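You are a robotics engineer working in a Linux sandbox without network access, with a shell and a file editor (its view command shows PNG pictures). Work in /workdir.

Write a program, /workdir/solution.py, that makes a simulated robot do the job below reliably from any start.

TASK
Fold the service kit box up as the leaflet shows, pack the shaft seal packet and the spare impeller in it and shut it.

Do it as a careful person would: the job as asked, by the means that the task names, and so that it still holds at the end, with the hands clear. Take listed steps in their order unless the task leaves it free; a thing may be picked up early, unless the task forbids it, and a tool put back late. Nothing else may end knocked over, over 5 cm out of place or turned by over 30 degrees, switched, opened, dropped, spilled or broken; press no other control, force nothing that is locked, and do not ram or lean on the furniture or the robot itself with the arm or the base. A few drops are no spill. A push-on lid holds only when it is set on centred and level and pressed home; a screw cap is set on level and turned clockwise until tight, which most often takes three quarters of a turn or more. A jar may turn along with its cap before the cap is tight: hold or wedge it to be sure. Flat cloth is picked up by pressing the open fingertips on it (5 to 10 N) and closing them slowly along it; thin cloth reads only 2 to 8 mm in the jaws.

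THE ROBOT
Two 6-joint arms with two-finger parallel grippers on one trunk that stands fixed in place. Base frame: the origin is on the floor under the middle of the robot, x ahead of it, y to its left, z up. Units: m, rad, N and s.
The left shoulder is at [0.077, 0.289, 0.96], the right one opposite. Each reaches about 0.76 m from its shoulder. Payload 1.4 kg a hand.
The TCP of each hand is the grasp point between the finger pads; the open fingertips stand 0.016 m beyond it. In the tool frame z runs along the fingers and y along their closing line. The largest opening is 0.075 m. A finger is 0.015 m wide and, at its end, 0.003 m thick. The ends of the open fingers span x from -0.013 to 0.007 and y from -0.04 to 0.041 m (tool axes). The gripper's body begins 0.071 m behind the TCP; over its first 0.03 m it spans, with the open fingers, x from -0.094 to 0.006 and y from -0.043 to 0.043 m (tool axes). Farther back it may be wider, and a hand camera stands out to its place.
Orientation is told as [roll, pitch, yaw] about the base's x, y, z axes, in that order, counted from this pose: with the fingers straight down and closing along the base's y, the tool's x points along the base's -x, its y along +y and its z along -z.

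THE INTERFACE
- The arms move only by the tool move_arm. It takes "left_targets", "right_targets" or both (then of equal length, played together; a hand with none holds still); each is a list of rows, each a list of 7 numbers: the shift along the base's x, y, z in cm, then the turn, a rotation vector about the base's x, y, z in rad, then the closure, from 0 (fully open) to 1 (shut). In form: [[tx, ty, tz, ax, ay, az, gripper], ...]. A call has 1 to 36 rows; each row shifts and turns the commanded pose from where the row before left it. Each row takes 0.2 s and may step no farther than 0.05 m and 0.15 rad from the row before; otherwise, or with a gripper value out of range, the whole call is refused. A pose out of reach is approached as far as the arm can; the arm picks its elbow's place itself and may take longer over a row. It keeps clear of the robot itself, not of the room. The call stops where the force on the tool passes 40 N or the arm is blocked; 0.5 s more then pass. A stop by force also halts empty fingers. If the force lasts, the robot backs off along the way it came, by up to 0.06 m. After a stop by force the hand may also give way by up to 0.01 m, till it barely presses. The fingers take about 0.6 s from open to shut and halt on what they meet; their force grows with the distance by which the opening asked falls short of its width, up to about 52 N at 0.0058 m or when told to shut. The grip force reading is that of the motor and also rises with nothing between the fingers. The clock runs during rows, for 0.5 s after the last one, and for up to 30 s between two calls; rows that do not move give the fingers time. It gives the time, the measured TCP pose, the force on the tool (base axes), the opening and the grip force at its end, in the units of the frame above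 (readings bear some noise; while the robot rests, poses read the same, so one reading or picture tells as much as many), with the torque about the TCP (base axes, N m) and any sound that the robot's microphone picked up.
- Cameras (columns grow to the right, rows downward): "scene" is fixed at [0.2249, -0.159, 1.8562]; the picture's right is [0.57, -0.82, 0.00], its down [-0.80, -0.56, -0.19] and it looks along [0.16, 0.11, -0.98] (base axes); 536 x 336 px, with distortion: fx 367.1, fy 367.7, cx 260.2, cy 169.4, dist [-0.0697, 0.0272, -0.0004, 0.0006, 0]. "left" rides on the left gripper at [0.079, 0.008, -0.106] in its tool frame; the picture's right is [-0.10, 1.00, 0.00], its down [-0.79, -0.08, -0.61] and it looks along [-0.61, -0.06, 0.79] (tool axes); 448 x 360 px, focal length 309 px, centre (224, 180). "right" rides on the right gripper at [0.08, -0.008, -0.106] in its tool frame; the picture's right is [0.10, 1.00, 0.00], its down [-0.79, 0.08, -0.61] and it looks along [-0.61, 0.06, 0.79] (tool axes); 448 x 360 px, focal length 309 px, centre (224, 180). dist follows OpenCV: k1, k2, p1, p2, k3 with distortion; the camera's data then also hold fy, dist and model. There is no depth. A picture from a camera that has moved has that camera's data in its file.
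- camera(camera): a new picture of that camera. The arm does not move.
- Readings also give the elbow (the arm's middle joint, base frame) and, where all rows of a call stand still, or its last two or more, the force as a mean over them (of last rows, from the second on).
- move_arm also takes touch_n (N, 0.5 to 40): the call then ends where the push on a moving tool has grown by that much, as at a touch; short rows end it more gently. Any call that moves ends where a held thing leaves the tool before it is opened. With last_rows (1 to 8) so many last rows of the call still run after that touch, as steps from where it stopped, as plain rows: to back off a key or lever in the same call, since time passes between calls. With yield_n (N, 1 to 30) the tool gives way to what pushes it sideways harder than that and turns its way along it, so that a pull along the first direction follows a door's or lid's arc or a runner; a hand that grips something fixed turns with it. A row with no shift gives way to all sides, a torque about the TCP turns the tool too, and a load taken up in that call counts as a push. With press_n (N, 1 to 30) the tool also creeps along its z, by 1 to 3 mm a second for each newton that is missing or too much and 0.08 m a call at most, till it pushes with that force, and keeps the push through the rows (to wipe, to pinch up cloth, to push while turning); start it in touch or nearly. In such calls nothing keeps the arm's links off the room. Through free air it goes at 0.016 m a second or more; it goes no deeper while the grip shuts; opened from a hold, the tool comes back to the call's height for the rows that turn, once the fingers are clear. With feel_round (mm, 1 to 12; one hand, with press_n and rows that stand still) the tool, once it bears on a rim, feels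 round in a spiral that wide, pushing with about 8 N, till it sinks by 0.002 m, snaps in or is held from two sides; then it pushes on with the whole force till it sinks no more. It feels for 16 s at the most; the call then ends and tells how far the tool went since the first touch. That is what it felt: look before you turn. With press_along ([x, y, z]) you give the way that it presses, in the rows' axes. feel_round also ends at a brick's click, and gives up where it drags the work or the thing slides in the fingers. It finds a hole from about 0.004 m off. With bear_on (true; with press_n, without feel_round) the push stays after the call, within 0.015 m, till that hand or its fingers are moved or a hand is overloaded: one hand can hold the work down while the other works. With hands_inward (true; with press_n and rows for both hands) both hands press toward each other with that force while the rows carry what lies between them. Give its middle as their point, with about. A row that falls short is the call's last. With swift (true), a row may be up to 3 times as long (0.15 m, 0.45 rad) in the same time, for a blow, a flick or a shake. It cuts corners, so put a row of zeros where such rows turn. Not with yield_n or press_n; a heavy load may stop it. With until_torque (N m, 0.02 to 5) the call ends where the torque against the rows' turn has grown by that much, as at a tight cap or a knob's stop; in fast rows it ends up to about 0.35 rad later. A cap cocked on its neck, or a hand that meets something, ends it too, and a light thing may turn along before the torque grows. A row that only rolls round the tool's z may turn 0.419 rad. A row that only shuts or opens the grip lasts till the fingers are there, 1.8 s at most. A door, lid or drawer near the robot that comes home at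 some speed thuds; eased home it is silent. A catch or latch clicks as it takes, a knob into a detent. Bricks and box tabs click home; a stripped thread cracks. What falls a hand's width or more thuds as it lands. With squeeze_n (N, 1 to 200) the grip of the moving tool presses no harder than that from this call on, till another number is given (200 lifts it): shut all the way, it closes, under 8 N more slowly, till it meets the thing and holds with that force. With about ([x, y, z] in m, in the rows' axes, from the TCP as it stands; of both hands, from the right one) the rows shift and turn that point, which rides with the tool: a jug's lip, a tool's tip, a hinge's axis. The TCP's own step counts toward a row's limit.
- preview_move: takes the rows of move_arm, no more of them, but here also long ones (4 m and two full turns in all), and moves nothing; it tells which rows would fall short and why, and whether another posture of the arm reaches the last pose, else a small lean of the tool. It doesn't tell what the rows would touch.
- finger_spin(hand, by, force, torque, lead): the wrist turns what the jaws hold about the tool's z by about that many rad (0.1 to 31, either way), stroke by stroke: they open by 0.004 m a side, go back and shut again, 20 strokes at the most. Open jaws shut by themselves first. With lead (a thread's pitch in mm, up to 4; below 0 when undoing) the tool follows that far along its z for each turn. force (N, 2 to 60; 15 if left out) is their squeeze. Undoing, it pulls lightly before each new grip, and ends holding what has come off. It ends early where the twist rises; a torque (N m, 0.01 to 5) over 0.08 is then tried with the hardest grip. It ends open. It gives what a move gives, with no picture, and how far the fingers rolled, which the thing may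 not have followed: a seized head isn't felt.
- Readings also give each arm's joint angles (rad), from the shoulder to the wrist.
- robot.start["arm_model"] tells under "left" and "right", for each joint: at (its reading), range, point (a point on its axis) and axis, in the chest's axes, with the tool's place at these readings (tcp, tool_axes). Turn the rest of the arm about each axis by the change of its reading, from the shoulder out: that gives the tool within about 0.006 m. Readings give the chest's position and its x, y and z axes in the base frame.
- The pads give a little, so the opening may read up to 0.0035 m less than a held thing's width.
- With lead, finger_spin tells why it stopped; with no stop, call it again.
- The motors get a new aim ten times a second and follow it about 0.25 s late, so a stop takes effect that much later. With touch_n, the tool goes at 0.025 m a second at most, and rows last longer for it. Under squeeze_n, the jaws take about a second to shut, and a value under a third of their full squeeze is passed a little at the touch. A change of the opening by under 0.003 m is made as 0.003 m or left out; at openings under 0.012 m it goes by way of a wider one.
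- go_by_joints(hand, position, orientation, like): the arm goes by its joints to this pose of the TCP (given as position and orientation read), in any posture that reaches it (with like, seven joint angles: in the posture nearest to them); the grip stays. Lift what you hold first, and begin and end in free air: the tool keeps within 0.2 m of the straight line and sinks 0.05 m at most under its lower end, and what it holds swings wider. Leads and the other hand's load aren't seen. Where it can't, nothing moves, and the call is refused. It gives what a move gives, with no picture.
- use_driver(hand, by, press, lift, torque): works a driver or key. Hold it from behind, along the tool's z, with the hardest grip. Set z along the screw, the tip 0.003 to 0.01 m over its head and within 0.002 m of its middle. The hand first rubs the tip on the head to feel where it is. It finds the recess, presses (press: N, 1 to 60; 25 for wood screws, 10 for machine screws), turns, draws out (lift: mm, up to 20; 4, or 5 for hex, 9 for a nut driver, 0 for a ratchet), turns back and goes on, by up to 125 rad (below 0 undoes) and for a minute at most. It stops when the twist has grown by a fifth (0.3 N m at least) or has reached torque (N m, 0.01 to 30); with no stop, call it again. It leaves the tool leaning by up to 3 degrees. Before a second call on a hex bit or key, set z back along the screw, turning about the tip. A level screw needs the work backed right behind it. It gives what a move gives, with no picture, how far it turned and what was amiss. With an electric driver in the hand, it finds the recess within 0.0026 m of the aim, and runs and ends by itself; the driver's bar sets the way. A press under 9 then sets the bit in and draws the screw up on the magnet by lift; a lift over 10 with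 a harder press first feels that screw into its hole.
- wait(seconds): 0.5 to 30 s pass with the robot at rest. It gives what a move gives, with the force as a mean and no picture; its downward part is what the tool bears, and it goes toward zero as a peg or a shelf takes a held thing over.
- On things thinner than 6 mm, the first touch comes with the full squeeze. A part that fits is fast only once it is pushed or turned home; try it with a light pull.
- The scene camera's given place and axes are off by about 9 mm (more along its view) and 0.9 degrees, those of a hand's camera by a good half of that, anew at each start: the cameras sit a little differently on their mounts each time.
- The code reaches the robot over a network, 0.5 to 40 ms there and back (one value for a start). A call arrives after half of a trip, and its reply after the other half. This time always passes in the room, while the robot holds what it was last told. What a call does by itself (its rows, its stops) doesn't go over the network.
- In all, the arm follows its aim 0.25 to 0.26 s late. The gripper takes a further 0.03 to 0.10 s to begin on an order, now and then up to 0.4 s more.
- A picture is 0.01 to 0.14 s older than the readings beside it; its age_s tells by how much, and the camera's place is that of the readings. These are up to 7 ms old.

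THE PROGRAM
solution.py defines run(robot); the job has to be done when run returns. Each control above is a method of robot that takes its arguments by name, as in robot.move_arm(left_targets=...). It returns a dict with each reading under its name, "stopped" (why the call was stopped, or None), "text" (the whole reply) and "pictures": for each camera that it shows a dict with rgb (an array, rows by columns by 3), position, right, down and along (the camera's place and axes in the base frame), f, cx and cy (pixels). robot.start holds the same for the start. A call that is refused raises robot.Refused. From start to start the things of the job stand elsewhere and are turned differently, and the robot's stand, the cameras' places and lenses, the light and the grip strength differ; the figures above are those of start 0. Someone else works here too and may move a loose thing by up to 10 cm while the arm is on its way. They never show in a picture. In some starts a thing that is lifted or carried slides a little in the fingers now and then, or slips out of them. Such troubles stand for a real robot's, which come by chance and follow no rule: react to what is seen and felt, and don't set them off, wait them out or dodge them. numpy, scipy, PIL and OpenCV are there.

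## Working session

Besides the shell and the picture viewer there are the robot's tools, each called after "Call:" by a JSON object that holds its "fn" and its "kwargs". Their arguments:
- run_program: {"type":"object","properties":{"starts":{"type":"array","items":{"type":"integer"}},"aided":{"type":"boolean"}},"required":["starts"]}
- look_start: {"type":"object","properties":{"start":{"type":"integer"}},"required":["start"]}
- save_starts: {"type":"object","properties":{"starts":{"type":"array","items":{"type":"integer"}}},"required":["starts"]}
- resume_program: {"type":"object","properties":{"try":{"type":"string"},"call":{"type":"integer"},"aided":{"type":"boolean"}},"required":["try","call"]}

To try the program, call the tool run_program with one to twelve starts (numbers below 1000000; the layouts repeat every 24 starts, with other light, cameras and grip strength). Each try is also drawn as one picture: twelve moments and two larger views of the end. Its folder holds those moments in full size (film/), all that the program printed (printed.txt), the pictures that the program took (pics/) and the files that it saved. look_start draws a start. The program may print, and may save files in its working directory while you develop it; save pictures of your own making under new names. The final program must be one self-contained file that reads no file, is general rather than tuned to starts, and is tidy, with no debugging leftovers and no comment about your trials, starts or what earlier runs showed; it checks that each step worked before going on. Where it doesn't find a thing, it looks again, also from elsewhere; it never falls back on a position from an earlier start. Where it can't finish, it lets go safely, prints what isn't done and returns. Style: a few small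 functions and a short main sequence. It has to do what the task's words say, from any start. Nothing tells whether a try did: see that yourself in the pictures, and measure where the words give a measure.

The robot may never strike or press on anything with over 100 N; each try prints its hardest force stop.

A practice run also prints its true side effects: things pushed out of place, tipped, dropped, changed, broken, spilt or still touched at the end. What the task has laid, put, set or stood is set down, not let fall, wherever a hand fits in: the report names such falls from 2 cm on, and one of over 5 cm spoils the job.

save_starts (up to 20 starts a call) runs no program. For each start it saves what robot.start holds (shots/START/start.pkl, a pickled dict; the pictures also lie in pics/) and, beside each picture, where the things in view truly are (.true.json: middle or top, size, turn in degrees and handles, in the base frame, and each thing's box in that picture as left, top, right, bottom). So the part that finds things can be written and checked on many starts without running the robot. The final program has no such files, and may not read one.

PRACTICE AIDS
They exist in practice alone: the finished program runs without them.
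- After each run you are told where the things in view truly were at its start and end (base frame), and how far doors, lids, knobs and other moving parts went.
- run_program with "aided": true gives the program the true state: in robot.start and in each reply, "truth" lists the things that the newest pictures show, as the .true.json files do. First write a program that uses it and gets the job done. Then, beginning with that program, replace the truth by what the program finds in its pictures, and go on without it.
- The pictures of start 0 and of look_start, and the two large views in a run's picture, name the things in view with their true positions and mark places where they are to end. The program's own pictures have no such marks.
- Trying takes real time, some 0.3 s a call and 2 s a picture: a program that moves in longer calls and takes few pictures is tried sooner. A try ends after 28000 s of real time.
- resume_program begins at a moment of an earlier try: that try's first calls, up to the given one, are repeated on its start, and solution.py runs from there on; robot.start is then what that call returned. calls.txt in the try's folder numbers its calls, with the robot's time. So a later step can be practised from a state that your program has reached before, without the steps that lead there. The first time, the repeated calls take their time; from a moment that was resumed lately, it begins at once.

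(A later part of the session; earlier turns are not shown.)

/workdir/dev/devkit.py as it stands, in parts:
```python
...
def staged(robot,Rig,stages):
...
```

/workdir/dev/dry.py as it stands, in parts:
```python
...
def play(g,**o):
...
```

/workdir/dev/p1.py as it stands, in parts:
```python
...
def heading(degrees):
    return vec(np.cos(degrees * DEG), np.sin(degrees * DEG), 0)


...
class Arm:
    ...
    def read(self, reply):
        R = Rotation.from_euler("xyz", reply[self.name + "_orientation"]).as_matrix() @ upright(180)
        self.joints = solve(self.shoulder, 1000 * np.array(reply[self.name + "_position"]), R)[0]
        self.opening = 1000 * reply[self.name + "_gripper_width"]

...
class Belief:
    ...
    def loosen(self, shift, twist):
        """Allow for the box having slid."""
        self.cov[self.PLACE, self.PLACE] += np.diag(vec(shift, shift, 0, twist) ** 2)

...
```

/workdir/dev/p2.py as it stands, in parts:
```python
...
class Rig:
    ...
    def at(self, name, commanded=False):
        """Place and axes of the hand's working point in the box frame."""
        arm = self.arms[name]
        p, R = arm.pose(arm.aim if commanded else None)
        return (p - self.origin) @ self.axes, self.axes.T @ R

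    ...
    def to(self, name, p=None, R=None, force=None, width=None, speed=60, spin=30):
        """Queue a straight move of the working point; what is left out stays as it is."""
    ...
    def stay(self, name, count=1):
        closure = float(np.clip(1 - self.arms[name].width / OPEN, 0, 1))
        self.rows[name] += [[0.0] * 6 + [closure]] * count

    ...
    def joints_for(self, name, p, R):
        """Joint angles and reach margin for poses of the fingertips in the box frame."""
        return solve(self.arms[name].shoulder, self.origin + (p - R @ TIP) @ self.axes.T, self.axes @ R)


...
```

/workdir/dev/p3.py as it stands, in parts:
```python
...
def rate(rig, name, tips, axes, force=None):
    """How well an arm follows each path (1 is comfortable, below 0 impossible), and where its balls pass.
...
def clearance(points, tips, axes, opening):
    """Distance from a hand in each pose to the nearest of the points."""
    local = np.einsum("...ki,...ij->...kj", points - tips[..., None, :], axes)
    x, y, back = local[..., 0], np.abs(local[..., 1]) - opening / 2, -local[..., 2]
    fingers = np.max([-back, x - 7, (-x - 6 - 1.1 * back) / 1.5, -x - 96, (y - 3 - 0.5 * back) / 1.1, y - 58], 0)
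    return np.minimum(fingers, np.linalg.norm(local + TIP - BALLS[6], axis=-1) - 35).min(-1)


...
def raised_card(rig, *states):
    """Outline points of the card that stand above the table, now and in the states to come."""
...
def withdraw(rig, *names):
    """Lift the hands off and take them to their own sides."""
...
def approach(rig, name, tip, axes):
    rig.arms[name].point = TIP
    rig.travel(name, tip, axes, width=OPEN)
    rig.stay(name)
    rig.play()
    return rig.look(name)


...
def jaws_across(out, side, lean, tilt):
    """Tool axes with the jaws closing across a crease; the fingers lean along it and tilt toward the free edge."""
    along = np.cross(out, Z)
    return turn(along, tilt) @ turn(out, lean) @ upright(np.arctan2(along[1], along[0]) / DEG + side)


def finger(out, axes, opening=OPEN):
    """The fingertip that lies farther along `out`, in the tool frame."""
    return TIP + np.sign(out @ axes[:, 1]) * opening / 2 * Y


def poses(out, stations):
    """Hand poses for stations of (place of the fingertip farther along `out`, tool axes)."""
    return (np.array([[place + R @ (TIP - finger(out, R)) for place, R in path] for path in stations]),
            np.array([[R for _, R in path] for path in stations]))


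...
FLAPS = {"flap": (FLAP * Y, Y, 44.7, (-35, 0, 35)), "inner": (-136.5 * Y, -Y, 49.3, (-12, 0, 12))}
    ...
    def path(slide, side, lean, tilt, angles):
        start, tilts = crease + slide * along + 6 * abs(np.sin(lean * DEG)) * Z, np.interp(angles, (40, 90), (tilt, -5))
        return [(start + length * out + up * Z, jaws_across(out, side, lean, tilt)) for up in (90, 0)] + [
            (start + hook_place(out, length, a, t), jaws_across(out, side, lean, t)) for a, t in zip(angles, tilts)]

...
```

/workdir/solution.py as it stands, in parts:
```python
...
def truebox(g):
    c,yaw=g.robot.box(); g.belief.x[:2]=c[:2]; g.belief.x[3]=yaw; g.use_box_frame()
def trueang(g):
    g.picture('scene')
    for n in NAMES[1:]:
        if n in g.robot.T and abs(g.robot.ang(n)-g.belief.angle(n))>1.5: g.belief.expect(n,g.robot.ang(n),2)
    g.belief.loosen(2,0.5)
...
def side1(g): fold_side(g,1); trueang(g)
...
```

```bash
cd /workdir; cat dev/p2.py; cat dev/devkit.py; cat dev/dry.py; cat dev/last.sh
```

```text
from p1 import *


# ---------------------------------------------------------------- moving

class Rig:
    """The robot: moves are queued for each hand, in the box frame, and then played together."""

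    def __init__(self, robot):
        self.robot = robot
        self.belief = Belief(robot.start)
        self.arms = self.belief.arms
        self.rows = {name: [] for name in HANDS}
        self.origin, self.axes = np.zeros(3), np.eye(3)

    def use_box_frame(self):
        self.origin, self.axes = self.belief.origin, self.belief.axes

    def at(self, name, commanded=False):
        """Place and axes of the hand's working point in the box frame."""
        arm = self.arms[name]
        p, R = arm.pose(arm.aim if commanded else None)
        return (p - self.origin) @ self.axes, self.axes.T @ R

    def push(self, name):
        return self.arms[name].push() @ self.axes

    def to(self, name, p=None, R=None, force=None, width=None, speed=60, spin=30):
        """Queue a straight move of the working point; what is left out stays as it is."""
        arm = self.arms[name]
        p0, R0 = self.at(name, commanded=True)
        force0, width0 = arm.force @ self.axes, arm.width
        shift = np.zeros(3) if p is None else p - p0
        rotation = np.zeros(3) if R is None else logm(R @ R0.T)
        more = np.zeros(3) if force is None else force - force0
        seconds = np.linalg.norm([shift / speed, rotation / (spin * DEG), more / 15], axis=1).max()
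        count = max(1, int(np.ceil(seconds / 0.2)))
        for u in np.arange(1, count + 1) / count:
            self.rows[name].append(arm.row(
                self.origin + self.axes @ (p0 + u * shift), self.axes @ expm(u * rotation) @ R0,
                self.axes @ (force0 + u * more), width0 if width is None else width0 + u * (width - width0)))

    def stay(self, name, count=1):
        closure = float(np.clip(1 - self.arms[name].width / OPEN, 0, 1))
        self.rows[name] += [[0.0] * 6 + [closure]] * count

    def travel(self, name, p, R, width=None):
        """Queue a move through free air, joint by joint, that does not sink below both of its ends."""
        arm = self.arms[name]
        start = arm.aim + arm.slack(arm.aim)
        goal = solve(arm.shoulder, self.origin + self.axes @ (p - R @ arm.point), self.axes @ R)[0]
        share = np.linspace(0, 1, 25)
        poses = [chain(arm.shoulder, start + u * (goal - start))[:2] for u in share]
        length = sum(max(np.linalg.norm(b[0] - a[0]) / 36, np.linalg.norm(logm(b[1] @ a[1].T)) / 0.11)
                     for a, b in zip(poses, poses[1:]))
        count = int(length * 1.15) + 1
        for u in np.arange(1, count + 1) / count:
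            tcp, axes = chain(arm.shoulder, start + u * (goal - start))[:2]
            self.rows[name].append(arm.row(tcp + axes @ arm.point, axes, np.zeros(3),
                                           arm.width if width is None else width))

    def play(self, **options):
        """Send what is queued."""
        count = max(map(len, self.rows.values()))
        for name in HANDS:
            if self.rows[name]:
                self.stay(name, count - len(self.rows[name]))
        rows, self.rows = {n: r for n, r in self.rows.items() if r}, {name: [] for name in HANDS}
        for i in range(0, count, 36):
            reply = self.note(self.robot.move_arm(**{n + "_targets": r[i:i + 36] for n, r in rows.items()}, **options))
            if reply["stopped"] or "out of reach" in reply["text"]:
                for name in rows:
                    self.arms[name].rest()
                raise Stuck("a move was cut short: " + str(reply["stopped"] or reply["text"][:300]))

    def note(self, reply):
        for name, arm in self.arms.items():
            if name + "_position" in reply:
                arm.read(reply)
        self.grip = {name: reply.get(name + "_grasp_force", 0) for name in HANDS}
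        return reply

    def picture(self, camera):
        return self.note(self.robot.camera(camera=camera))["pictures"][camera]

    def look(self, name):
        """Refresh the belief from this hand's camera."""
        share = self.belief.see_box(name, self.picture(name))
        self.use_box_frame()
        return share

    def joints_for(self, name, p, R):
        """Joint angles and reach margin for poses of the fingertips in the box frame."""
        return solve(self.arms[name].shoulder, self.origin + (p - R @ TIP) @ self.axes.T, self.axes @ R)


def leaning(toward, degrees):
    """The turn that makes fingers that point down point toward a heading."""
    return turn(np.cross(heading(toward), Z), degrees)


def calibrate(rig, name):
    """Look at the flat blank from several postures to learn where this arm and its camera truly are."""
    axes = np.array([leaning(toward, lean) @ upright(side) for lean in (10, 28)
                     for toward in range(0, 360, 45) for side in range(0, 360, 30)])
    places = 110 * Z - 40 * axes[:, :, 2] * [1, 1, 0]
    joints, margin = rig.joints_for(name, places, axes)
    usable = np.flatnonzero((margin > 0.12) & (np.abs(joints[:, 5]) < 1.4))
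    wrists = joints[usable, 3:] * [1, 1, 0.5]
    chosen = [np.linalg.norm(wrists - wrists.mean(0), axis=1).argmin()]
    while len(chosen) < 5:
        chosen.append(np.linalg.norm(wrists[:, None] - wrists[chosen], axis=2).min(1).argmax())
    pictures = []
    for i in sorted(usable[chosen], key=lambda i: joints[i, 5]):
        rig.travel(name, places[i], axes[i], width=OPEN)
        rig.stay(name)
        rig.play()
        pictures.append(rig.picture(name))
        print(name, rig.belief.see_box(name, pictures[-1]))
    rig.belief.see_fingertips(name, pictures)
    rig.use_box_frame()
import sys,os,pickle,glob,time,numpy as np,cv2
np.set_printoptions(precision=1,suppress=True,linewidth=220)
SHORT={'left side':'side-','right side':'side+','left front ear':'front ear-','right front ear':'front ear+','left back ear':'back ear-','right back ear':'back ear+',
 'front wall':'front','wall top':'top','inner wall':'inner','back wall':'back','lid':'lid','lid flap':'flap','left lid wing':'wing-','right lid wing':'wing+'}
AB={'side-':'s-','side+':'s+','front ear-':'fe-','front ear+':'fe+','back ear-':'be-','back ear+':'be+','front':'fr','top':'tp','inner':'in','back':'bk','lid':'ld','flap':'fl','wing-':'w-','wing+':'w+'}
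class Spy:
    "wraps the robot: counts calls, keeps the truth"
    def __init__(s,robot):
        s.r=robot; s.start=robot.start; s.Refused=robot.Refused; s.T={}; s.n=0; s.pics=[]; s.take(robot.start)
    def take(s,r):
        if 'clock' in r: s.clock=r['clock']
        if 'left_position' in r: s.last=r
        t=r.get('truth',[]); t=t if isinstance(t,list) else t['things']
        for x in t: n=x['name'].replace('service kit box ',''); s.T[SHORT.get(n,n)]=x
    def __getattr__(s,k):
        f=getattr(s.r,k)
        def g(**kw):
            r=f(**kw); s.n+=1; s.take(r)
            if k!='preview_move':
                odd=[l for l in r['text'].split('\n') if l and not l.startswith(('stops so far','left_','right_','clock','chest','left joints','right joints'))]
                if odd and k!='camera': print('   !',s.n,str(odd)[:300])
            if k=='camera': s.pics.append(dict(n=s.n,cam=kw['camera'],pic=r['pictures'][kw['camera']],r={a:b for a,b in s.last.items() if a.startswith(('left_','right_'))},T=dict(s.T)))
            return r
        return g
    def ang(s,n): return s.T[n]['now']
    def box(s): b=s.T['service kit box']; return np.array(b['centre'])*1000,b['yaw']
def show(rig,tag,hands='',est=False):
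    s=rig.robot; o=[f'[{s.n} {s.clock:.0f}s] {tag}']
    for h,a in rig.arms.items():
        if h[0] in hands: o.append(f"{h[0]}:{rig.at(h)[0]} P{rig.push(h)} w{a.opening:.1f} g{s.last[h+'_grasp_force']}")
    if 'service kit box' in s.T:
        c,y=s.box(); o.append(f"box{c.round().astype(int)} {y:.0f} t{s.T['service kit box']['tilt']}")
        o.append(' '.join(f"{AB[n]}={t['now']:.0f}" for n,t in s.T.items() if abs(t.get('now',0))>0.9))
    if est: o.append(f"| est{rig.belief.x[:4]} "+' '.join(f"{AB[n]}={rig.belief.angle(n):.0f}" for n in AB if abs(rig.belief.angle(n))>0.9))
    print(*o)
def key(r): return f"{r['clock']:.1f}_"+'_'.join(f'{v:.3f}' for v in list(r['left_position'])+list(r['right_position']))
def staged(robot,Rig,stages):
    "runs the stages; after each one a checkpoint is saved, which a resumed run picks up"
    sys.stdout=open('log.txt','w',buffering=1)
    spy=Spy(robot); first=0; rig=None
    if robot.start['clock']>0:
        best=None
        for f in glob.glob('/workdir/dev/ck/*.key'):
            v=np.loadtxt(f); d=abs(v[0]-spy.clock)*0.003+np.abs(v[1:]-np.r_[spy.last['left_position'],spy.last['right_position']]).sum()
            if best is None or d<best[0]: best=(d,f)
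        print('resume',best); rig,name,spy.T,spy.n=pickle.load(open(best[1][:-4]+'.pkl','rb')); rig.robot=spy; spy.take(robot.start); rig.note(robot.start)
        for h,a in rig.arms.items(): a.cal=rig.belief.x[rig.belief.CAL[h]]
        first=[f.__name__ for f in stages].index(name)+1
    else: rig=Rig(spy)
    try:
        for f in stages[first:]:
            f(rig); spy.take(spy.wait(seconds=0.5)); show(rig,'== '+f.__name__,est=True)
            rig.robot=None; p=f"/workdir/dev/ck/{os.path.basename(os.getcwd())}_{f.__name__}"
            pickle.dump((rig,f.__name__,spy.T,spy.n),open(p+'.pkl','wb')); rig.robot=spy
            np.savetxt(p+'.key',np.r_[spy.clock,spy.last['left_position'],spy.last['right_position']])
    except Exception:
        import traceback; print(traceback.format_exc()[-1500:]); show(rig,'failed','lr',True)
    pickle.dump(spy.pics,open('pics.pkl','wb'))
"dry run: python3 dev/dry.py CHECKPOINT stage... ; arms follow their aims exactly"
import sys; sys.path.insert(0,'/workdir/dev'); sys.path.insert(0,'/workdir')
import solution as S, pickle, collections, time
from solution import *
class Fake:
    n=0; clock=0; T={}; last=collections.defaultdict(lambda:9.0)
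    def ang(s,n): return 0
    def box(s): return np.zeros(3),0
def play(g,**o):
    for h,r in g.rows.items():
        r=np.array(r)
        if len(r):
            a,b=np.linalg.norm(r[:,:3],axis=1).max(),np.linalg.norm(r[:,3:6],axis=1).max()
            if a>5 or b>0.15: print('  ROW TOO LONG',h,a,b)
        arm=g.arms[h]; arm.joints=arm.aim; arm.opening=arm.width if arm.width>0 else 60
    def bl(arm):
        tcp,R,_,p=chain(arm.shoulder,arm.sent); return np.r_[tcp+BALLS@R.T,p[3:4],0.6*p[3:4]+0.4*p[2:3]]
    gap=(cdist(*map(bl,g.arms.values()))-RADII-RADII[:,None]).min()
    if gap<15: print('  GAP',round(gap))
    g.rows={h:[] for h in HANDS}; g.grip={h:9 for h in HANDS}
Rig.play=play; Rig.picture=lambda g,c:None; Rig.look=lambda g,h:1; Rig.debug=lambda *a:None; S.trueang=lambda g:None; S.show=lambda *a,**k:None
g=pickle.load(open('/workdir/dev/ck/'+sys.argv[1]+'.pkl','rb'))[0]; g.robot=Fake()
for h,a in g.arms.items(): a.cal=g.belief.x[g.belief.CAL[h]]
for n in sys.argv[2:]:
    t=time.time(); getattr(S,n)(g); print('==',n,round(time.time()-t,1))
#!/bin/bash
# prints log of newest run and makes a mosaic of its pictures
cd /workdir; R=$(ls -d runs/*/ | sort -V | tail -1); echo $R
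cat $R/log.txt 2>/dev/null | cut -c1-260 | tail -${4:-80}
python3 dev/mos.py dev/out/m.png ${1:-4} ${2:-0.9} rot $(ls $R/pics/*.png | grep -v /000_ | tail -${3:-12})
```

```bash
cd /workdir; cat dev/p3.py; cat solution.py
```

```text
from p2 import *
from itertools import product
from scipy.spatial.distance import cdist
HOLD = 16

# ---------------------------------------------------------------- choosing postures

# balls that cover an open hand, from its TCP: fingers, body, wrist, camera; then two for the forearm
BALLS = np.array([[0, 38, 6], [0, -38, 6], [-28, 38, -50], [-28, -38, -50], [-44, 0, -100], [-44, 0, -166],
                  [85, 0, -120], [25, 0, -110]], float)
RADII = vec(10, 10, 42, 42, 62, 70, 30, 28, 68, 55)
READY = {"left": vec(300, 330, 930), "right": vec(300, -330, 930)}


def other(name):
    return HANDS[name == "left"]


def rate(rig, name, tips, axes, force=None):
    """How well an arm follows each path (1 is comfortable, below 0 impossible), and where its balls pass.

    The robot's own guards watch the commanded posture, which a press leads far beyond the true one: both count.
    """
    shoulder = rig.arms[name].shoulder
    joints, margin = rig.joints_for(name, tips, axes)
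    if force is not None:
        tcp, R, joint_axes, points = chain(shoulder, joints)
        lever = np.cross(joint_axes, (tcp + R @ TIP)[..., None, :] - points)
        led = joints + np.sum(lever * (force @ rig.axes.T)[..., None, :], -1) / STIFFNESS
        joints = np.concatenate([joints, led], -2)
        margin = np.minimum(margin, 0.08 + np.minimum(led - JOINT_LOW, JOINT_HIGH - led).min(-1))
    tcp, R, _, points = chain(shoulder, joints)
    balls = np.concatenate([tcp[..., None, :] + BALLS @ R.swapaxes(-1, -2), points[..., 3:4, :],
                            0.6 * points[..., 3:4, :] + 0.4 * points[..., 2:3, :]], -2)
    x, z = balls[..., :8, 0], balls[..., :8, 2]
    trunk = np.hypot(np.maximum(x - 140, 0), np.maximum(np.abs(z - 843) - 53, 0)) - np.clip(RADII[:8], 30, 58)
    camera = z[..., :margin.shape[-1], 6].min(-1) - TABLE - 45
    worst = np.min([margin.min(-1) / 0.15, trunk.min((-1, -2)) / 20, camera / 20], 0)
    return np.minimum(worst, 1) - 0.1 * np.abs(joints[..., 5]).max(-1), balls


def clearance(points, tips, axes, opening):
    """Distance from a hand in each pose to the nearest of the points."""
    local = np.einsum("...ki,...ij->...kj", points - tips[..., None, :], axes)
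    x, y, back = local[..., 0], np.abs(local[..., 1]) - opening / 2, -local[..., 2]
    fingers = np.max([-back, x - 7, (-x - 6 - 1.1 * back) / 1.5, -x - 96, (y - 3 - 0.5 * back) / 1.1, y - 58], 0)
    return np.minimum(fingers, np.linalg.norm(local + TIP - BALLS[6], axis=-1) - 35).min(-1)


def postures(leans, step):
    """Tool axes with the fingers leaning in all directions and the camera on all sides, and their lean."""
    choices = list(product(leans, range(0, 360, step), range(0, 360, step)))
    return np.array([leaning(toward, lean) @ upright(side) for lean, toward, side in choices]), np.array(choices)[:, 0]


def level_postures(leans, step):
    """Tool axes with both fingertips at one height, and their lean."""
    choices = list(product(leans, range(0, 360, step)))
    return np.array([leaning(side, lean) @ upright(side) for lean, side in choices]), np.abs(choices)[:, 0]


HOLD_AXES, HOLD_LEAN = level_postures(range(-40, 41, 10), 15)
PUSH_AXES, PUSH_LEAN = postures((8, 18, 28, 38), 30)


def best_of(scores, places, count):
    """The highest scores in each neighbourhood of places."""
    group = np.unique(np.round(places / 30), axis=0, return_inverse=True)[1].ravel()
    order = np.argsort(-scores)
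    return np.concatenate([order[group[order] == g][:count] for g in range(group.max() + 1)])


def share_out(rig, tips, axes, force, cost, places, card):
    """Pick the working hand and one of its paths, and where and how the other hand holds the card down."""
    hold_tips = np.repeat(places, len(HOLD_AXES), 0)[:, None]
    hold_axes = np.tile(HOLD_AXES, (len(places), 1, 1))[:, None]
    room = np.minimum(clearance(card, hold_tips, hold_axes, OPEN)[:, 0] / 6 - 1.5, 0) - np.tile(HOLD_LEAN, len(places)) / 150
    best = None
    for name in HANDS:
        work, a = rate(rig, name, tips, axes, force)
        hold, b = rate(rig, other(name), hold_tips, hold_axes, -HOLD * Z)
        work, hold = work - cost, np.minimum(hold, rate(rig, other(name), hold_tips + 90 * Z, hold_axes)[0]) + room
        i, j = best_of(work, tips[:, 1], 12), best_of(hold, hold_tips[:, 0], 25)
        twist = np.abs(np.cross(tips[i, None] - hold_tips[j], force)[..., 2]).max(-1)
        gap = cdist(a[i].reshape(-1, 3), b[j].reshape(-1, 3)).reshape(len(i), -1, len(RADII), len(j), 2, len(RADII))
        gap = ((gap.min((1, 4)) - RADII).min(-1) - RADII[:, None]).min(1)
        total = work[i, None] + hold[j] + np.minimum(gap / 12 - 2, 0) - np.maximum(twist - 150, 0) / 150
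        u, v = np.unravel_index(total.argmax(), total.shape)
        if best is None or total[u, v] > best[0]:
            best = total[u, v], name, i[u], hold_tips[j[v], 0], hold_axes[j[v], 0], (work[i[u]], hold[j[v]], gap[u, v], twist[u, v])
    return best


def panel_frame(rig, name, **angles):
    """Rotation and shift of a panel in the box frame, with some creases set to other angles."""
    values = [angles.get(n, rig.belief.angle(n)) for n in NAMES]
    rotations, shifts = fold_up(np.zeros(3), 0, values)[:2]
    return (rotations, shifts) if name is None else (rotations[NAMES.index(name)], shifts[NAMES.index(name)])


def raised_card(rig, *states):
    """Outline points of the card that stand above the table, now and in the states to come."""
    points = []
    for angles in ({},) + states:
        rotations, shifts = panel_frame(rig, None, **angles)
        points.append((np.einsum("nij,nj->ni", rotations[EDGE_PANEL], EDGE_POINT) + shifts[EDGE_PANEL])[::3])
    points = np.concatenate(points)
    return np.r_[points[points[:, 2] > 12], [-1000 * Z]]


# ---------------------------------------------------------------- folding

def withdraw(rig, *names):
    """Lift the hands off and take them to their own sides."""
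    for name in names:
        rig.to(name, force=np.zeros(3))
        rig.arms[name].point = TIP
        p = rig.at(name, commanded=True)[0]
        rig.to(name, p + max(0, 100 - p[2]) * Z, speed=100)
        rig.travel(name, (READY[name] - rig.origin) @ rig.axes, rig.axes.T @ leaning(0, 15) @ upright(180), width=OPEN)
    rig.play()


def approach(rig, name, tip, axes):
    rig.arms[name].point = TIP
    rig.travel(name, tip, axes, width=OPEN)
    rig.stay(name)
    rig.play()
    return rig.look(name)


def team_up(rig, tips, axes, force, cost, places, *states):
    """Pin the card with one hand and bring the other to the start of the best path. Returns that hand and path."""
    score, name, i, place, hold, parts = share_out(rig, tips, axes, force, cost, places, raised_card(rig, *states))
    print(name, np.array(parts), "z", axes[i, 0, :, 2] * 10, "x", axes[i, 0, :, 0] * 10, "hold", place, hold[:, 2] * 10, hold[:, 0] * 10)
    holder = other(name)
    a = approach(rig, holder, place + 100 * Z, hold)
    place = place + 6 * abs(hold[2, 0]) * Z
    rig.to(holder, place + 14 * Z, speed=100)
    rig.to(holder, place, speed=25)
    rig.to(holder, force=-HOLD * Z)
    rig.play()
    print("looks", a, approach(rig, name, tips[i, 0], axes[i, 0]))
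    return name, i


def jaws_across(out, side, lean, tilt):
    """Tool axes with the jaws closing across a crease; the fingers lean along it and tilt toward the free edge."""
    along = np.cross(out, Z)
    return turn(along, tilt) @ turn(out, lean) @ upright(np.arctan2(along[1], along[0]) / DEG + side)


def finger(out, axes, opening=OPEN):
    """The fingertip that lies farther along `out`, in the tool frame."""
    return TIP + np.sign(out @ axes[:, 1]) * opening / 2 * Y


def poses(out, stations):
    """Hand poses for stations of (place of the fingertip farther along `out`, tool axes)."""
    return (np.array([[place + R @ (TIP - finger(out, R)) for place, R in path] for path in stations]),
            np.array([[R for _, R in path] for path in stations]))


# flap: point on its crease, direction to its free edge, length, where along the crease a hand may take it
FLAPS = {"flap": (FLAP * Y, Y, 44.7, (-35, 0, 35)), "inner": (-136.5 * Y, -Y, 49.3, (-12, 0, 12))}
for _m, _tag in ((1, "+"), (-1, "-")):
    FLAPS["side" + _tag] = (_m * SIDE * X, _m * X, 53.5, (-50, -25, 0, 25, 50))
    FLAPS["wing" + _tag] = (_m * WING * X + 215 * Y, _m * X, 45.5, (-15, 0, 15))


def hook_place(out, length, angle, tilt):
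    """The fingertip under a flap that stands at this angle, 13 mm inside its edge."""
    c, s = np.cos(angle * DEG), np.sin(angle * DEG)
    radius, behind = length - 13, CARD / 2 + 13 / np.tan(min(angle - tilt, 90) * DEG)
    return (radius * c + behind * s) * out + max(4, CARD / 2 + radius * s - behind * c) * Z


def lift_edge(rig, name, crease, out, length, angle=48):
    """Press a fingertip against a flat flap's edge and carry the edge up by friction. Tells whether it came."""
    holder, edge = other(name), crease + length * out
    rig.to(name, edge + 8 * out + 14 * Z, speed=100)
    rig.stay(name)
    rig.to(name, edge + 8 * out, speed=25)
    rig.to(name, force=-4 * Z)
    rig.to(name, edge, force=-3 * Z - 7.5 * out, speed=15)
    rig.to(holder, force=-HOLD * Z + 3 * out)
    rig.stay(name, 2)
    rig.play()
    rig.debug("at edge", name)
    crease = rig.at(name)[0] * [1, 1, 0] + crease[2] * Z - length * out
    for a in np.linspace(5, angle, 10):
        T = turn(np.cross(out, Z), a)
        rig.to(name, crease + length * T @ out, force=T @ (a / 30 * Z - 7 * out), speed=25)
    rig.stay(name, 25)
    rig.play()
    rig.debug("lifted", name)
    came = np.linalg.norm(rig.at(name)[0] - crease) > length - 7
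    rig.to(name, force=np.zeros(3))
    rig.to(holder, force=-HOLD * Z)
    rig.to(name, crease + (length + 12) * out + 35 * Z)
    return came


def fold_flap(rig, panel, places, over):
    """Lift a flap's edge, hook the finger under it, carry it past upright and hold it till the crease has set."""
    crease, out, length, slides = FLAPS[panel]
    along, angles = np.abs(np.cross(out, Z)), np.linspace(22, over, 14)
    choices = list(product(slides, (0, 180), range(-36, 37, 9), (-8, -14, -20)))

    def path(slide, side, lean, tilt, angles):
        start, tilts = crease + slide * along + 6 * abs(np.sin(lean * DEG)) * Z, np.interp(angles, (40, 90), (tilt, -5))
        return [(start + length * out + up * Z, jaws_across(out, side, lean, tilt)) for up in (90, 0)] + [
            (start + hook_place(out, length, a, t), jaws_across(out, side, lean, t)) for a, t in zip(angles, tilts)]

    cost = np.array([(lean / 50) ** 2 + abs(slide) / 300 + tilt / 60 for slide, _, lean, tilt in choices])
    forces = np.array([0 * Z, -3 * Z - 7.5 * out, -2 * out, -2 * out, -2 * Z - out])
    name, i = team_up(rig, *poses(out, [path(*c, vec(50, 90, over)) for c in choices]), forces, cost, places, {panel: over})
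    print(panel, choices[i])
    _, (edge, axes), *stations = path(*choices[i], angles)
    rig.arms[name].point = finger(out, axes)
    if not any(lift_edge(rig, name, edge - length * out, out, length) for _ in range(3)):
        raise Stuck("the " + panel + " could not be lifted")
    rig.to(name, edge + 12 * out + 5 * Z)
    rig.play(); rig.debug("released", name)
    for k, (angle, station) in enumerate(zip(angles, stations)):
        normal = np.cos(angle * DEG) * Z - np.sin(angle * DEG) * out
        rig.to(name, *station, force=angle / 70 * normal - np.interp(angle, (45, 90), (1.5, 0)) * out, speed=30)
        if k in (2, 5): rig.play(); rig.debug(f"swept {angle:.0f} {station[0]}", name)
    rig.stay(name, 50)
    rig.play()
    rig.debug("over", name)
    for station in stations[:4:-1]:
        rig.to(name, *station, force=np.zeros(3))
    withdraw(rig, name)
    withdraw(rig, other(name))
    rig.belief.loosen(3, 1)
    rig.belief.expect(panel, 0.58 * over, 6)


BASE_PLACES = np.array([[x, y, CARD] for x in (-35, 0, 35) for y in (-35, 0, 35)])
LID_PLACES = np.array([[x, y, CARD] for x in (-35, 0, 35) for y in (165, 200, 235)])


def fold_side(rig, m):
    fold_flap(rig, "side" + "+-"[m < 0], BASE_PLACES * [1.7, 1.6, 1], 138)


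def fold_ear(rig, m, n, over=135):
    panel = ("front" if n < 0 else "back") + " ear" + "+-"[m < 0]

    def contact(angle):
        R, t = panel_frame(rig, panel, **{panel: angle})
        return R @ vec(m * 120, n * (EAR + 40), 0) + t, R[:, 2]

    path = np.array([contact(a)[0] - 8 * contact(a)[1] for a in (-15, -15, 45, 90, over)])
    path[0, 2] += 70
    tips, axes = np.broadcast_to(path, (len(PUSH_AXES), 5, 3)), np.stack([PUSH_AXES] * 5, 1)
    name, i = team_up(rig, tips, axes, np.array([contact(a)[1] for a in (0, 0, 45, 90, over)]), PUSH_LEAN / 50, BASE_PLACES, {panel: 90}, {panel: over})
    axes, arm = PUSH_AXES[i], rig.arms[name]
    rise = np.arange(0, 30, 2.0)[:, None]
    surface = np.concatenate([vec(x, y, 0) + rise * vec(-1.1 * (x < 0), np.sign(y) * 0.35, -1) for x in (-6, 6) for y in (-3, 3)]) @ axes.T
    surface = surface[surface[:, 2] < 18]

    def tip(angle):
        point, normal = contact(angle)
        return point - normal * (surface @ normal).max(), normal

    rig.to(name, tip(-20)[0] + 40 * Z, width=0)
    rig.stay(name, 5)
    rig.to(name, tip(-20)[0])
    for k, angle in enumerate(np.linspace(-5, over, 15)):
        rig.to(name, tip(angle)[0], force=0.8 * tip(angle)[1], speed=40)
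        if k in (4, 9): rig.play(); rig.debug(f"swept {angle:.0f}", name)
    rig.stay(name, 45)
    rig.play()
    rig.debug("over", name)
    for angle in np.linspace(over, 50, 7):
        rig.to(name, tip(angle)[0], force=np.zeros(3))
    withdraw(rig, name)
    withdraw(rig, other(name))
import sys; sys.path.insert(0,'/workdir/dev')
from p3 import *
from devkit import *
def dbg(g,tag,h=''): show(g,tag,h[:1])
Rig.debug=dbg
def truebox(g):
    c,yaw=g.robot.box(); g.belief.x[:2]=c[:2]; g.belief.x[3]=yaw; g.use_box_frame()
def trueang(g):
    g.picture('scene')
    for n in NAMES[1:]:
        if n in g.robot.T and abs(g.robot.ang(n)-g.belief.angle(n))>1.5: g.belief.expect(n,g.robot.ang(n),2)
    g.belief.loosen(2,0.5)
def calib(g):
    truebox(g); withdraw(g,*HANDS)
    for h in HANDS: calibrate(g,h); withdraw(g,h)
def pusher(g,h,p,lean):
    d=(g.origin+g.axes@p-g.arms[h].shoulder)@g.axes; az=np.arctan2(d[1],d[0])/DEG
    return leaning(az,lean)@upright(az+180)
def drag(g):
    P={'left':vec(0,150,3),'right':vec(-40,-120,3)}
    d=(vec(430,70,0)-g.origin*[1,1,0])@g.axes; dy=18-g.belief.x[3]; T=turn(Z,dy)
    for h,p in P.items(): g.travel(h,p+60*Z,pusher(g,h,p,25),width=0)
    g.play()
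    for h,p in P.items(): g.to(h,p+10*Z); g.to(h,p,speed=25); g.to(h,force=-9*Z); g.stay(h)
    g.play(); show(g,'down','lr'); p0={h:g.at(h)[0] for h in P}
    n=12
    for k in range(1,n+1):
        for h,p in P.items():
            q=turn(Z,dy*k/n)@p+d*k/n
            g.to(h,q,force=-9*Z+3.2*unit(q-g.at(h,True)[0])*(k<n),speed=200)
    g.play(); show(g,'dragged','lr'); p1={h:g.at(h)[0] for h in P}
    for h in P: g.to(h,force=0*Z); g.to(h,g.at(h,True)[0]+90*Z,speed=100,width=75); g.stay(h)
    g.play()
    u,v=p0['left']-p0['right'],p1['left']-p1['right']; an=(np.arctan2(v[1],v[0])-np.arctan2(u[1],u[0]))/DEG
    g.belief.x[:2]+=(g.axes@(p1['left']-turn(Z,an)@p0['left']))[:2]; g.belief.x[3]+=an; g.belief.loosen(6,3); show(g,'guess','',1); print(g.look('right'),g.look('left'))
    withdraw(g,*HANDS)
def side1(g): fold_side(g,1); trueang(g)
def side2(g): fold_side(g,-1); trueang(g)
def ear1(g): fold_ear(g,1,-1); trueang(g)
def ear2(g): fold_ear(g,-1,-1); trueang(g)





def run(robot): staged(robot,Rig,[calib,drag,side1,side2,ear1,ear2])
```

View /workdir/start0/pics/000_scene.png

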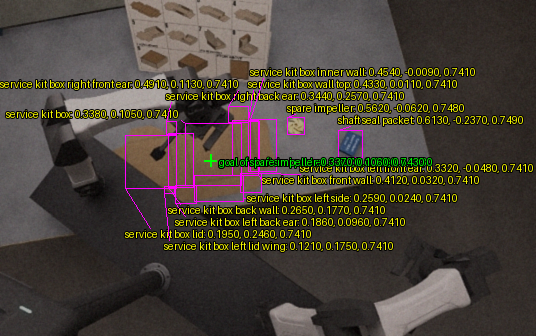

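```bash
cd /workdir; ls runs | tail -30; sed -n '/^def pinch_up/,/^def fold_side/p' dev/p3_pinch.py; cat shots/0/pics/000_scene.true.json | head -c 5000
```

```text
019_start21
020_start21
021_start21
022_start21
023_start21
024_start21
025_start21
026_start21
027_start21
028_start21
029_start21
030_start21
031_start21
032_start21
033_start21
034_start21
035_start21
036_start21
037_start21
038_start21
039_start21
040_start21
041_start21
042_start21
043_start21
044_start21
045_start21
046_start21
047_start21
048_start21
def pinch_up(rig, panel):
    """Pin the card inside a crease with one finger, squeeze the flap's edge with the other, and tilt the hand.

    The jaws go on closing while the hand tilts, so the inner finger slides into the crease and the hold never slackens.
    """
    crease, out, length, slides = FLAPS[panel]
    along = np.abs(np.cross(out, Z))
    choices = list(product(slides, (0, 180), range(-24, 25, 6), (30, 36, 42)))
    tips, axes = poses(-out, [[(crease + slide * along - 16 * out + up * Z, jaws_across(out, side, lean, t))
                               for up, t in ((90, -4), (0, -4), (0, tilt))] for slide, side, lean, tilt in choices])
    cost = np.array([abs(lean) / 40 + abs(slide) / 300 - tilt / 25 for slide, _, lean, tilt in choices])
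    cost -= np.minimum(clearance(raised_card(rig), tips, axes, OPEN).min(1) / 6 - 1, 0)
    scores = {name: rate(rig, name, tips, axes, vec(0, 24, 24))[0] - cost for name in HANDS}
    name = max(HANDS, key=lambda n: scores[n].max())
    i = scores[name].argmax()
    (slide, side, lean, tilt), arm = choices[i], rig.arms[name]
    print("pinch", panel, name, choices[i], scores[name][i] + cost[i], approach(rig, name, tips[i, 0], axes[i, 0]))
    axes = axes[i, 0]
    crease = crease + slide * along + (CARD + 6 * abs(axes[2, 0])) * Z
    press = bearable(rig, name, crease, 22)
    arm.point = finger(-out, axes, length + 21.5)
    rig.to(name, crease - 16 * out + 14 * Z, width=length + 21.5, speed=100)
    rig.stay(name, 2)
    rig.to(name, crease - 16 * out, speed=25)
    rig.to(name, force=-press * Z)
    rig.play(squeeze_n=press / 2.2)
    arm.point = finger(-out, axes, length + 16)
    rig.to(name, crease - 16 * out, width=0)
    rig.stay(name, 5)
    rig.play()
    rig.debug(f"pinched {press:.0f}", name)
    arm.point = finger(out, axes, arm.opening)
    edge = rig.at(name)[0] * [1, 1, 0] + crease[2] * Z
    crease = edge - length * out
    for degrees, opening in zip((3, 10, 17, 24), np.linspace(arm.opening, length - 1, 5)[1:]):
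        arm.point, arm.width = finger(-out, axes, opening), opening
        rig.to(name, edge - opening * out, jaws_across(out, side, lean, degrees), spin=200, speed=200)
    rig.play(squeeze_n=200)
    rig.debug("tilted", name)
    held = rig.grip[name] > 2
    if held:
        arm.width = 0
        rig.stay(name, 2)
        rig.to(name, R=jaws_across(out, side, lean, tilt), spin=15)
        rig.stay(name, 35)
        rig.play(squeeze_n=20)
        rig.debug("tilted", name)
        held = arm.opening > length - 10
    arm.width = length + 15
    rig.stay(name, 3)
    rig.to(name, force=np.zeros(3))
    withdraw(rig, name)
    rig.belief.loosen(4, 1.5)
    rig.belief.expect(panel, 25 * held, 6)
    return held


def hook_place(out, length, angle, tilt):
    """The fingertip under a flap that stands at this angle, 13 mm inside its edge."""
    c, s = np.cos(angle * DEG), np.sin(angle * DEG)
    radius, behind = length - 13, CARD / 2 + 13 / np.tan(min(angle - tilt, 90) * DEG)
    return (radius * c + behind * s) * out + max(4, CARD / 2 + radius * s - behind * c) * Z


def sweep_over(rig, panel, places, over):
    """Hook one finger under a lifted flap, carry it past upright and hold it there till the crease has set."""
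    crease, out, length, slides = FLAPS[panel]
    along, angles = np.abs(np.cross(out, Z)), np.linspace(22, over, 14)
    choices = list(product(slides, (0, 180), range(-36, 37, 9), (0, -10, -20)))

    def path(slide, side, lean, hook, angles):
        start, tilts = crease + slide * along + 6 * abs(np.sin(lean * DEG)) * Z, np.interp(angles, (40, 90), (hook, 0))
        return [(start + (length + 10) * out + up * Z, jaws_across(out, side, lean, hook)) for up in (90, 5)] + [
            (start + hook_place(out, length, a, t), jaws_across(out, side, lean, t)) for a, t in zip(angles, tilts)]

    cost = np.array([abs(lean) / 80 + abs(slide) / 300 + hook / 40 for slide, _, lean, hook in choices])
    name, i = team_up(rig, *poses(out, [path(*c, vec(50, 90, over)) for c in choices]), cost, places, {panel: over})
    print(choices[i])
    stations = path(*choices[i], angles)
    rig.arms[name].point = finger(out, stations[0][1])
    rig.to(name, *stations[1])
    for k, (angle, station) in enumerate(zip(angles, stations[2:])):
        normal = np.cos(angle * DEG) * Z - np.sin(angle * DEG) * out
        rig.to(name, *station, force=angle / 70 * normal - np.interp(angle, (45, 90), (1.5, 0)) * out, speed=30)
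        if k in (0, 2, 5): rig.play(); rig.debug(f"swept {angle:.0f} {station[0]}", name)
    rig.stay(name, 50)
    rig.play()
    rig.debug("over", name)
    for station in stations[:6:-1]:
        rig.to(name, *station, force=np.zeros(3))
    withdraw(rig, name)
    withdraw(rig, other(name))


def fold_flap(rig, panel, places, over):
    if not any(pinch_up(rig, panel) for _ in range(4)):
        raise Stuck("the " + panel + " could not be lifted")
    sweep_over(rig, panel, places, over)


BASE_PLACES = np.array([[x, y, CARD] for x in (-35, 0, 35) for y in (-35, 0, 35)])
LID_PLACES = np.array([[x, y, CARD] for x in (-35, 0, 35) for y in (165, 200, 235)])


def fold_side(rig, m):
{"time_s": 0.0, "things": [{"name": "service kit box", "centre": [0.338, 0.105, 0.741], "size": [0.173, 0.153, 0.003], "yaw": 45.0, "tilt": 0, "foot_top_z": [0.74, 0.743], "box": [185, 123, 241, 185]}, {"name": "shaft seal packet", "centre": [0.613, -0.237, 0.749], "size": [0.07, 0.05, 0.018], "yaw": -173.0, "tilt": 0, "foot_top_z": [0.74, 0.758], "box": [338, 130, 362, 157]}, {"name": "service kit box inside", "top": [0.337, 0.106, 0.743], "size": [0.146, 0.116], "yaw": 45.0}, {"name": "spare impeller", "centre": [0.562, -0.062, 0.748], "size": [0.054, 0.054, 0.016], "yaw": 34.0, "tilt": 0, "foot_top_z": [0.74, 0.756], "box": [287, 117, 304, 134]}, {"name": "service kit box back wall", "centre": [0.265, 0.177, 0.741], "moves": "turns", "axis": [0.7, 0.71, 0.0], "pivot": [0.284, 0.158, 0.741], "now": -0.0, "shut_open": [90.0, 0.0], "box": [168, 133, 193, 187]}, {"name": "service kit box left side", "centre": [0.259, 0.024, 0.741], "moves": "turns", "axis": [-0.71, 0.7, 0.0], "pivot": [0.278, 0.043, 0.741], "now": -0.0, "shut_open": [90.0, 0.0], "box": [194, 175, 243, 201]}, {"name": "service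 kit box front wall", "centre": [0.412, 0.032, 0.741], "moves": "turns", "axis": [-0.7, -0.71, 0.0], "pivot": [0.393, 0.051, 0.741], "now": -0.0, "shut_open": [90.0, 0.0], "box": [232, 120, 258, 175]}, {"name": "service kit box right side", "centre": [0.418, 0.185, 0.741], "moves": "turns", "axis": [0.71, -0.7, 0.0], "pivot": [0.399, 0.166, 0.741], "now": -0.0, "shut_open": [90.0, 0.0]}, {"name": "service kit box left back ear", "centre": [0.186, 0.096, 0.741], "handles": [[0.177, 0.119, 0.741]], "moves": "turns", "axis": [0.7, 0.71, 0.0], "pivot": [0.206, 0.075, 0.741], "now": 0.0, "shut_open": [90.0, 0.0], "box": [175, 185, 196, 203]}, {"name": "service kit box right back ear", "centre": [0.344, 0.257, 0.741], "handles": [[0.325, 0.27, 0.741]], "moves": "turns", "axis": [0.7, 0.71, 0.0], "pivot": [0.366, 0.237, 0.741], "now": 0.0, "shut_open": [90.0, 0.0], "box": [166, 121, 176, 134]}, {"name": "service kit box wall top", "centre": [0.433, 0.011, 0.741], "moves": "turns", "axis": [-0.7, -0.71, 0.0], "pivot": [0.431, 0.014, 0.741], "now": -0.0, "shut_open": [90.0, 0.0], "box": [248, 121, 259, 171]}, {"name": "service kit box left front ear", "centre": [0.332, -0.048, 0.741], "handles": [[0.356, -0.056, 0.741]], "moves": "turns", "axis": [-0.7, -0.71, 0.0], "pivot": [0.311, -0.028, 0.741], "now": -0.0, "shut_open": [90.0, 0.0], "box": [240, 173, 261, 192]}, {"name": "service kit box right front ear", "centre": [0.491, 0.113, 0.741], "handles": [[0.504, 0.095, 0.741]], "moves": "turns", "axis": [-0.7, -0.71, 0.0], "pivot": [0.47, 0.135, 0.741], "now": -0.0, "shut_open": [90.0, 0.0], "box": [228, 106, 248, 122]}, {"name": "service kit box inner wall", "centre": [0.454, -0.009, 0.741], "handles": [[0.467, -0.022, 0.741]], "moves": "turns", "axis": [-0.7, -0.71, 0.0], "pivot":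 [0.436, 0.009, 0.741], "now": -0.0, "shut_open": [90.0, 0.0], "box": [250, 119, 276, 171]}, {"name": "service kit box lid", "centre": [0.195, 0.246, 0.741], "moves": "turns", "axis": [0.7, 0.71, 0.0], "pivot": [0.246, 0.196, 0.741], "now": 0.0, "shut_open": [90.0, 0.0], "box": [125, 135, 176, 188]}, {"name": "service kit box left lid wing", "centre": [0.121, 0.175, 0.741], "handles": [[0.1, 0.172, 0.741]], "moves": "turns", "axis": [-0.71, 0.7, 0.0], "pivot": [0.137, 0.187, 0.741], "now": 0.0, "shut_open": [90.0, 0.0], "box": [164, 186, 174, 193]}]}
```

```bash
cd /workdir; cp dev/p3.py dev/p3_two.py; grep -n "def bearable" -A6 dev/p3_pinch.py; python3 - <<'E'
s=open('dev/p3_two.py').read()
head=s[:s.index('def hook_place')]
new='''
def bearable(rig, name, p, force):
    """A downward force at this place that the shoulder can hold."""
    reach = np.linalg.norm((rig.origin + rig.axes @ p - rig.arms[name].shoulder)[:2])
    return min(force, 10500 / reach)


def choose_straddle(rig, panel, inset, tilts):
    crease, out, length, slides = FLAPS[panel]
    along = np.abs(np.cross(out, Z))
    choices = list(product(slides, (0, 180), range(-24, 25, 6)))
    tips, axes = poses(-out, [[(crease + slide * along - inset * out + up * Z, jaws_across(out, side, lean, t))
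                               for up, t in ((90, tilts[0]), (0, tilts[0]), (0, tilts[1]))] for slide, side, lean in choices])
    cost = np.array([abs(lean) / 40 + abs(slide) / 300 for slide, _, lean in choices])
    cost -= np.minimum(clearance(raised_card(rig), tips, axes, OPEN).min(1) / 6 - 1, 0)
    scores = {name: rate(rig, name, tips, axes, vec(0, -20, -20)[:, None] * Z)[0] - cost for name in HANDS}
    name = max(HANDS, key=lambda n: scores[n].max())
    i = scores[name].argmax()
    slide, side, lean = choices[i]
    print("straddle", panel, name, choices[i], scores[name][i] + cost[i], approach(rig, name, tips[i, 0], axes[i, 0]))
    return name, crease + slide * along + (CARD + 6 * abs(axes[i, 0, 2, 0])) * Z, lambda t: jaws_across(out, side, lean, t)


def pump(rig, panel, top=42):
    _, out, length, _ = FLAPS[panel]
    name, crease, tilted = choose_straddle(rig, panel, 16, (-4, top))
    arm, axes = rig.arms[name], tilted(0)
    press = bearable(rig, name, crease, 22)
    arm.point = finger(-out, axes, length + 21.5)
    rig.to(name, crease - 16 * out + 14 * Z, width=length + 21.5, speed=100)
    rig.stay(name, 2)
    rig.to(name, crease - 16 * out, speed=25)
    rig.to(name, force=-press * Z)
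    rig.play(squeeze_n=press / 2.2)
    arm.point = finger(-out, axes, length + 16)
    rig.to(name, crease - 16 * out, width=0)
    rig.stay(name, 5)
    rig.play()
    rig.debug(f"pinched {press:.0f}", name)
    arm.point = finger(out, axes, arm.opening)
    edge = rig.at(name)[0] * [1, 1, 0] + crease[2] * Z
    crease = edge - length * out
    for degrees, opening in zip((2, 8, 14, 20, 26), np.linspace(arm.opening, length, 6)[1:]):
        arm.point = finger(-out, axes, opening)
        rig.to(name, edge - opening * out, tilted(degrees), spin=200, speed=200)
    rig.to(name, R=tilted(top), spin=15)
    rig.stay(name, 35)
    rig.play(squeeze_n=20)
    rig.debug("tilted", name)
    for stroke in range(4):
        if arm.opening < 10:
            break
        opening = min(arm.opening + 14, OPEN)
        arm.point = finger(-out, axes, opening)
        rig.to(name, crease - 3 * out, width=opening, force=-12 * Z)
        rig.stay(name, 4)
        rig.play()
        rig.to(name, R=tilted(-4))
        rig.play()
        rig.debug("down", name)
        while True:
            opening = max(arm.opening - 15, 0)
            arm.point = finger(-out, axes, opening)
            rig.to(name, crease - 3 * out, width=opening, speed=25)
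            rig.stay(name, 4)
            rig.play(squeeze_n=15)
            rig.debug("closing", name)
            if arm.opening > opening + 8 or arm.opening < 8:
                break
        arm.point, arm.width = finger(-out, axes, arm.opening), 0
        rig.to(name, crease, tilted(top))
        rig.stay(name, 35)
        rig.play()
        rig.debug("tilted", name)
    arm.width = min(arm.opening + 25, OPEN)
    rig.stay(name, 4)
    rig.play()
    rig.to(name, R=tilted(10), force=np.zeros(3))
    withdraw(rig, name)
    rig.belief.loosen(6, 2)
'''
open('dev/p3.py','w').write(head+new)
s=open('solution.py').read()
s=s[:s.index('def side1')]+'''def side1(g): pump(g,'side+'); truebox(g); trueang(g)
def side2(g): pump(g,'side-'); truebox(g); trueang(g)
def run(robot): staged(robot,Rig,[calib,drag,side1,side2])
'''
open('solution.py','w').write(s)
E
python3 dev/dry.py 030_start21_drag side1 side2
```

```text
19:def bearable(rig, name, tips, force):
20-    """A downward force, cut to what the shoulder may exert at this reach."""
21-    reach = np.linalg.norm((rig.origin + tips @ rig.axes.T - rig.arms[name].shoulder)[..., :2], axis=-1)
22-    return np.minimum(force, 10500 / reach)
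23-
24-
25-def rate(rig, name, tips, axes, press=0):
straddle side+ left (0, 180, -24) 0.9027740343767726 1
== side1 0.1
straddle side- left (0, 0, 0) -2.949041945564018 1
== side2 0.1
```

```bash
cd /workdir; cat > dev/t1.py <<'E'
import sys; sys.path.insert(0,'/workdir/dev')
from p3 import *
import pickle
g=pickle.load(open('/workdir/dev/ck/030_start21_drag.pkl','rb'))[0]
g.origin=vec(0,0,740); g.axes=np.eye(3)
for top in (30,42):
  print('top',top,'min lean by reach (rows) and heading of out relative to the reach direction')
  print('    ',*[f'{a:4d}' for a in range(0,181,15)])
  for r in range(200,620,35):
    row=[]
    for a in range(0,181,15):
        out=heading(a); p=vec(60+r,300,3); best=None
        for lean in (0,6,12,18,24,30):
            ch=list(product((0,180),(lean,-lean)))
            tips,axes=poses(-out,[[(p-16*out+up*Z,jaws_across(out,s,l,t)) for up,t in ((60,-4),(0,-4),(0,top))] for s,l in ch])
            sc=rate(g,'left',tips,axes,vec(0,-20,-20)[:,None]*Z)[0].max()
            if sc>0.3: best=lean;break
        row.append('   .' if best is None else f'{best:4d}')
    print(f'{r:4d}',*row)
E
python3 dev/t1.py
```

```text
top 30 min lean by reach (rows) and heading of out relative to the reach direction
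        0   15   30   45   60   75   90  105  120  135  150  165  180
 200   30   18   18   18   12    6    6    6    6    6    0    6   18
 235   18    0    0    0    0    0    0    0    0    0    0    0    0
 270    0    0    0    0    0    0    0    0    0    0    0    0    0
 305    0    0    0    0    0    0    0    0    0    0    0    0    0
 340    0    0    0    0    0    0    0    0    0    0    0    0    0
 375    0    0    0    0    0    0    0    0    0    0    0    0    0
 410    0    0    0    0    0    0    0    0    0    6   12   18    .
 445    0    0    0    0    0    0    0    0    6   18   18    .    .
 480    .    0    6   12    6    6    6   12   18   24   30    .    .
 515    .    .   12   18   18   12   12   18   24    .    .    .    .
 550    .    .   30   30   24   24   18   24    .    .    .    .    .
 585    .    .    .    .    .   30   30    .    .    .    .    .    .
top 42 min lean by reach (rows) and heading of out relative to the reach direction
        0   15   30   45   60   75   90  105  120  135  150  165  180
 200    .    .    .   24   18   12    6    6    6    6    0    6   18
 235   30   18   12   12    6    0    0    0    0    0    0    0    0
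 270   18    6    0    0    0    0    0    0    0    0    0    0    0
 305    0    0    0    0    0    0    0    0    0    0    6    6    .
 340    0    0    0    0    0    0    0    0    0    6    6   30    .
 375    0    0    0    0    0    0    0    0    6   18   24    .    .
 410    0    0    0    0    0    0    0    0   12   24   30    .    .
 445    0    0    0    0    0    0    0    6   18   30    .    .    .
 480    .    0    6   12    6    6    6   18   30    .    .    .    .
 515    .    .    6   18   18   12   12   24    .    .    .    .    .
 550    .    .   30   30   24   24   18   30    .    .    .    .    .
 585    .    .    .    .    .   30   30    .    .    .    .    .    .
```

```bash
cd /workdir; cat > dev/t2.py <<'E'
import sys; sys.path.insert(0,'/workdir/dev')
from p3 import *
import pickle
g=pickle.load(open('/workdir/dev/ck/030_start21_drag.pkl','rb'))[0]
print(g.origin,g.belief.x[3])
for name in HANDS:
 for top in (30,42):
  out=-X;p=-SIDE*X
  for s in (0,180):
    ch=list(product((s,),range(-24,25,6)))
    tips,axes=poses(-out,[[(p-16*out+up*Z,jaws_across(out,s,l,t)) for up,t in ((90,-4),(0,-4),(0,top))] for s,l in ch])
    print(name,top,s,rate(g,name,tips,axes,vec(0,-20,-20)[:,None]*Z)[0].round(1), g.joints_for(name,tips,axes)[0][4,2].round(2))
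E
python3 dev/t2.py
```

```text
[448.04189714  63.09325405 742.44057251] 17.27845392328747
left 30 0 [-4.5 -2.7 -2.1 -0.3  0.9  0.9  0.9  0.9  0.9] [-0.63  1.18  0.92  1.37  0.41  0.71]
left 30 180 [-4.9 -4.6 -4.4 -4.1 -3.8 -3.6 -3.4 -3.3 -3.1] [-0.5   0.91  1.46  1.15  0.37 -2.3 ]
left 42 0 [-7.3 -5.8 -4.2 -2.7 -2.3 -0.4  0.9  0.9  0.9] [-0.57  1.56  0.24  1.87  0.54  0.85]
left 42 180 [-4.9 -4.6 -4.4 -4.1 -3.8 -3.6 -3.4 -3.3 -3.1] [-0.44  1.1   1.18  1.45  0.47 -2.17]
right 30 0 [ 0.8  0.6 -0.  -0.9 -2.4 -2.7 -3.1 -4.3 -5.5] [ 0.68  1.52  0.24  1.87 -0.19  1.91]
right 30 180 [-0.4 -1.5 -2.3 -3.4 -4.6 -5.7 -6.8 -7.8 -8.9] [ 0.83  1.53  0.24  1.84 -0.26 -1.1 ]
right 42 0 [ -2.7  -2.9  -3.1  -4.4  -5.6  -6.8  -8.   -9.2 -10.3] [ 0.66  1.57  0.24  2.03 -0.24  1.84]
right 42 180 [ -5.1  -6.3  -7.4  -8.5  -9.6 -10.5 -11.4 -12.3 -13. ] [ 0.8   1.57  0.24  2.   -0.33 -1.18]
```

```bash
cd /workdir; sed -i 's/S.trueang=lambda g:None;/S.trueang=S.truebox=lambda g:None;/' dev/dry.py; python3 dev/dry.py 030_start21_drag side1 side2
```

```text
straddle side+ left (0, 180, -24) 0.9027740343767726 1
== side1 0.1
straddle side- left (0, 0, 12) 0.8599565735444668 1
== side2 0.1
```

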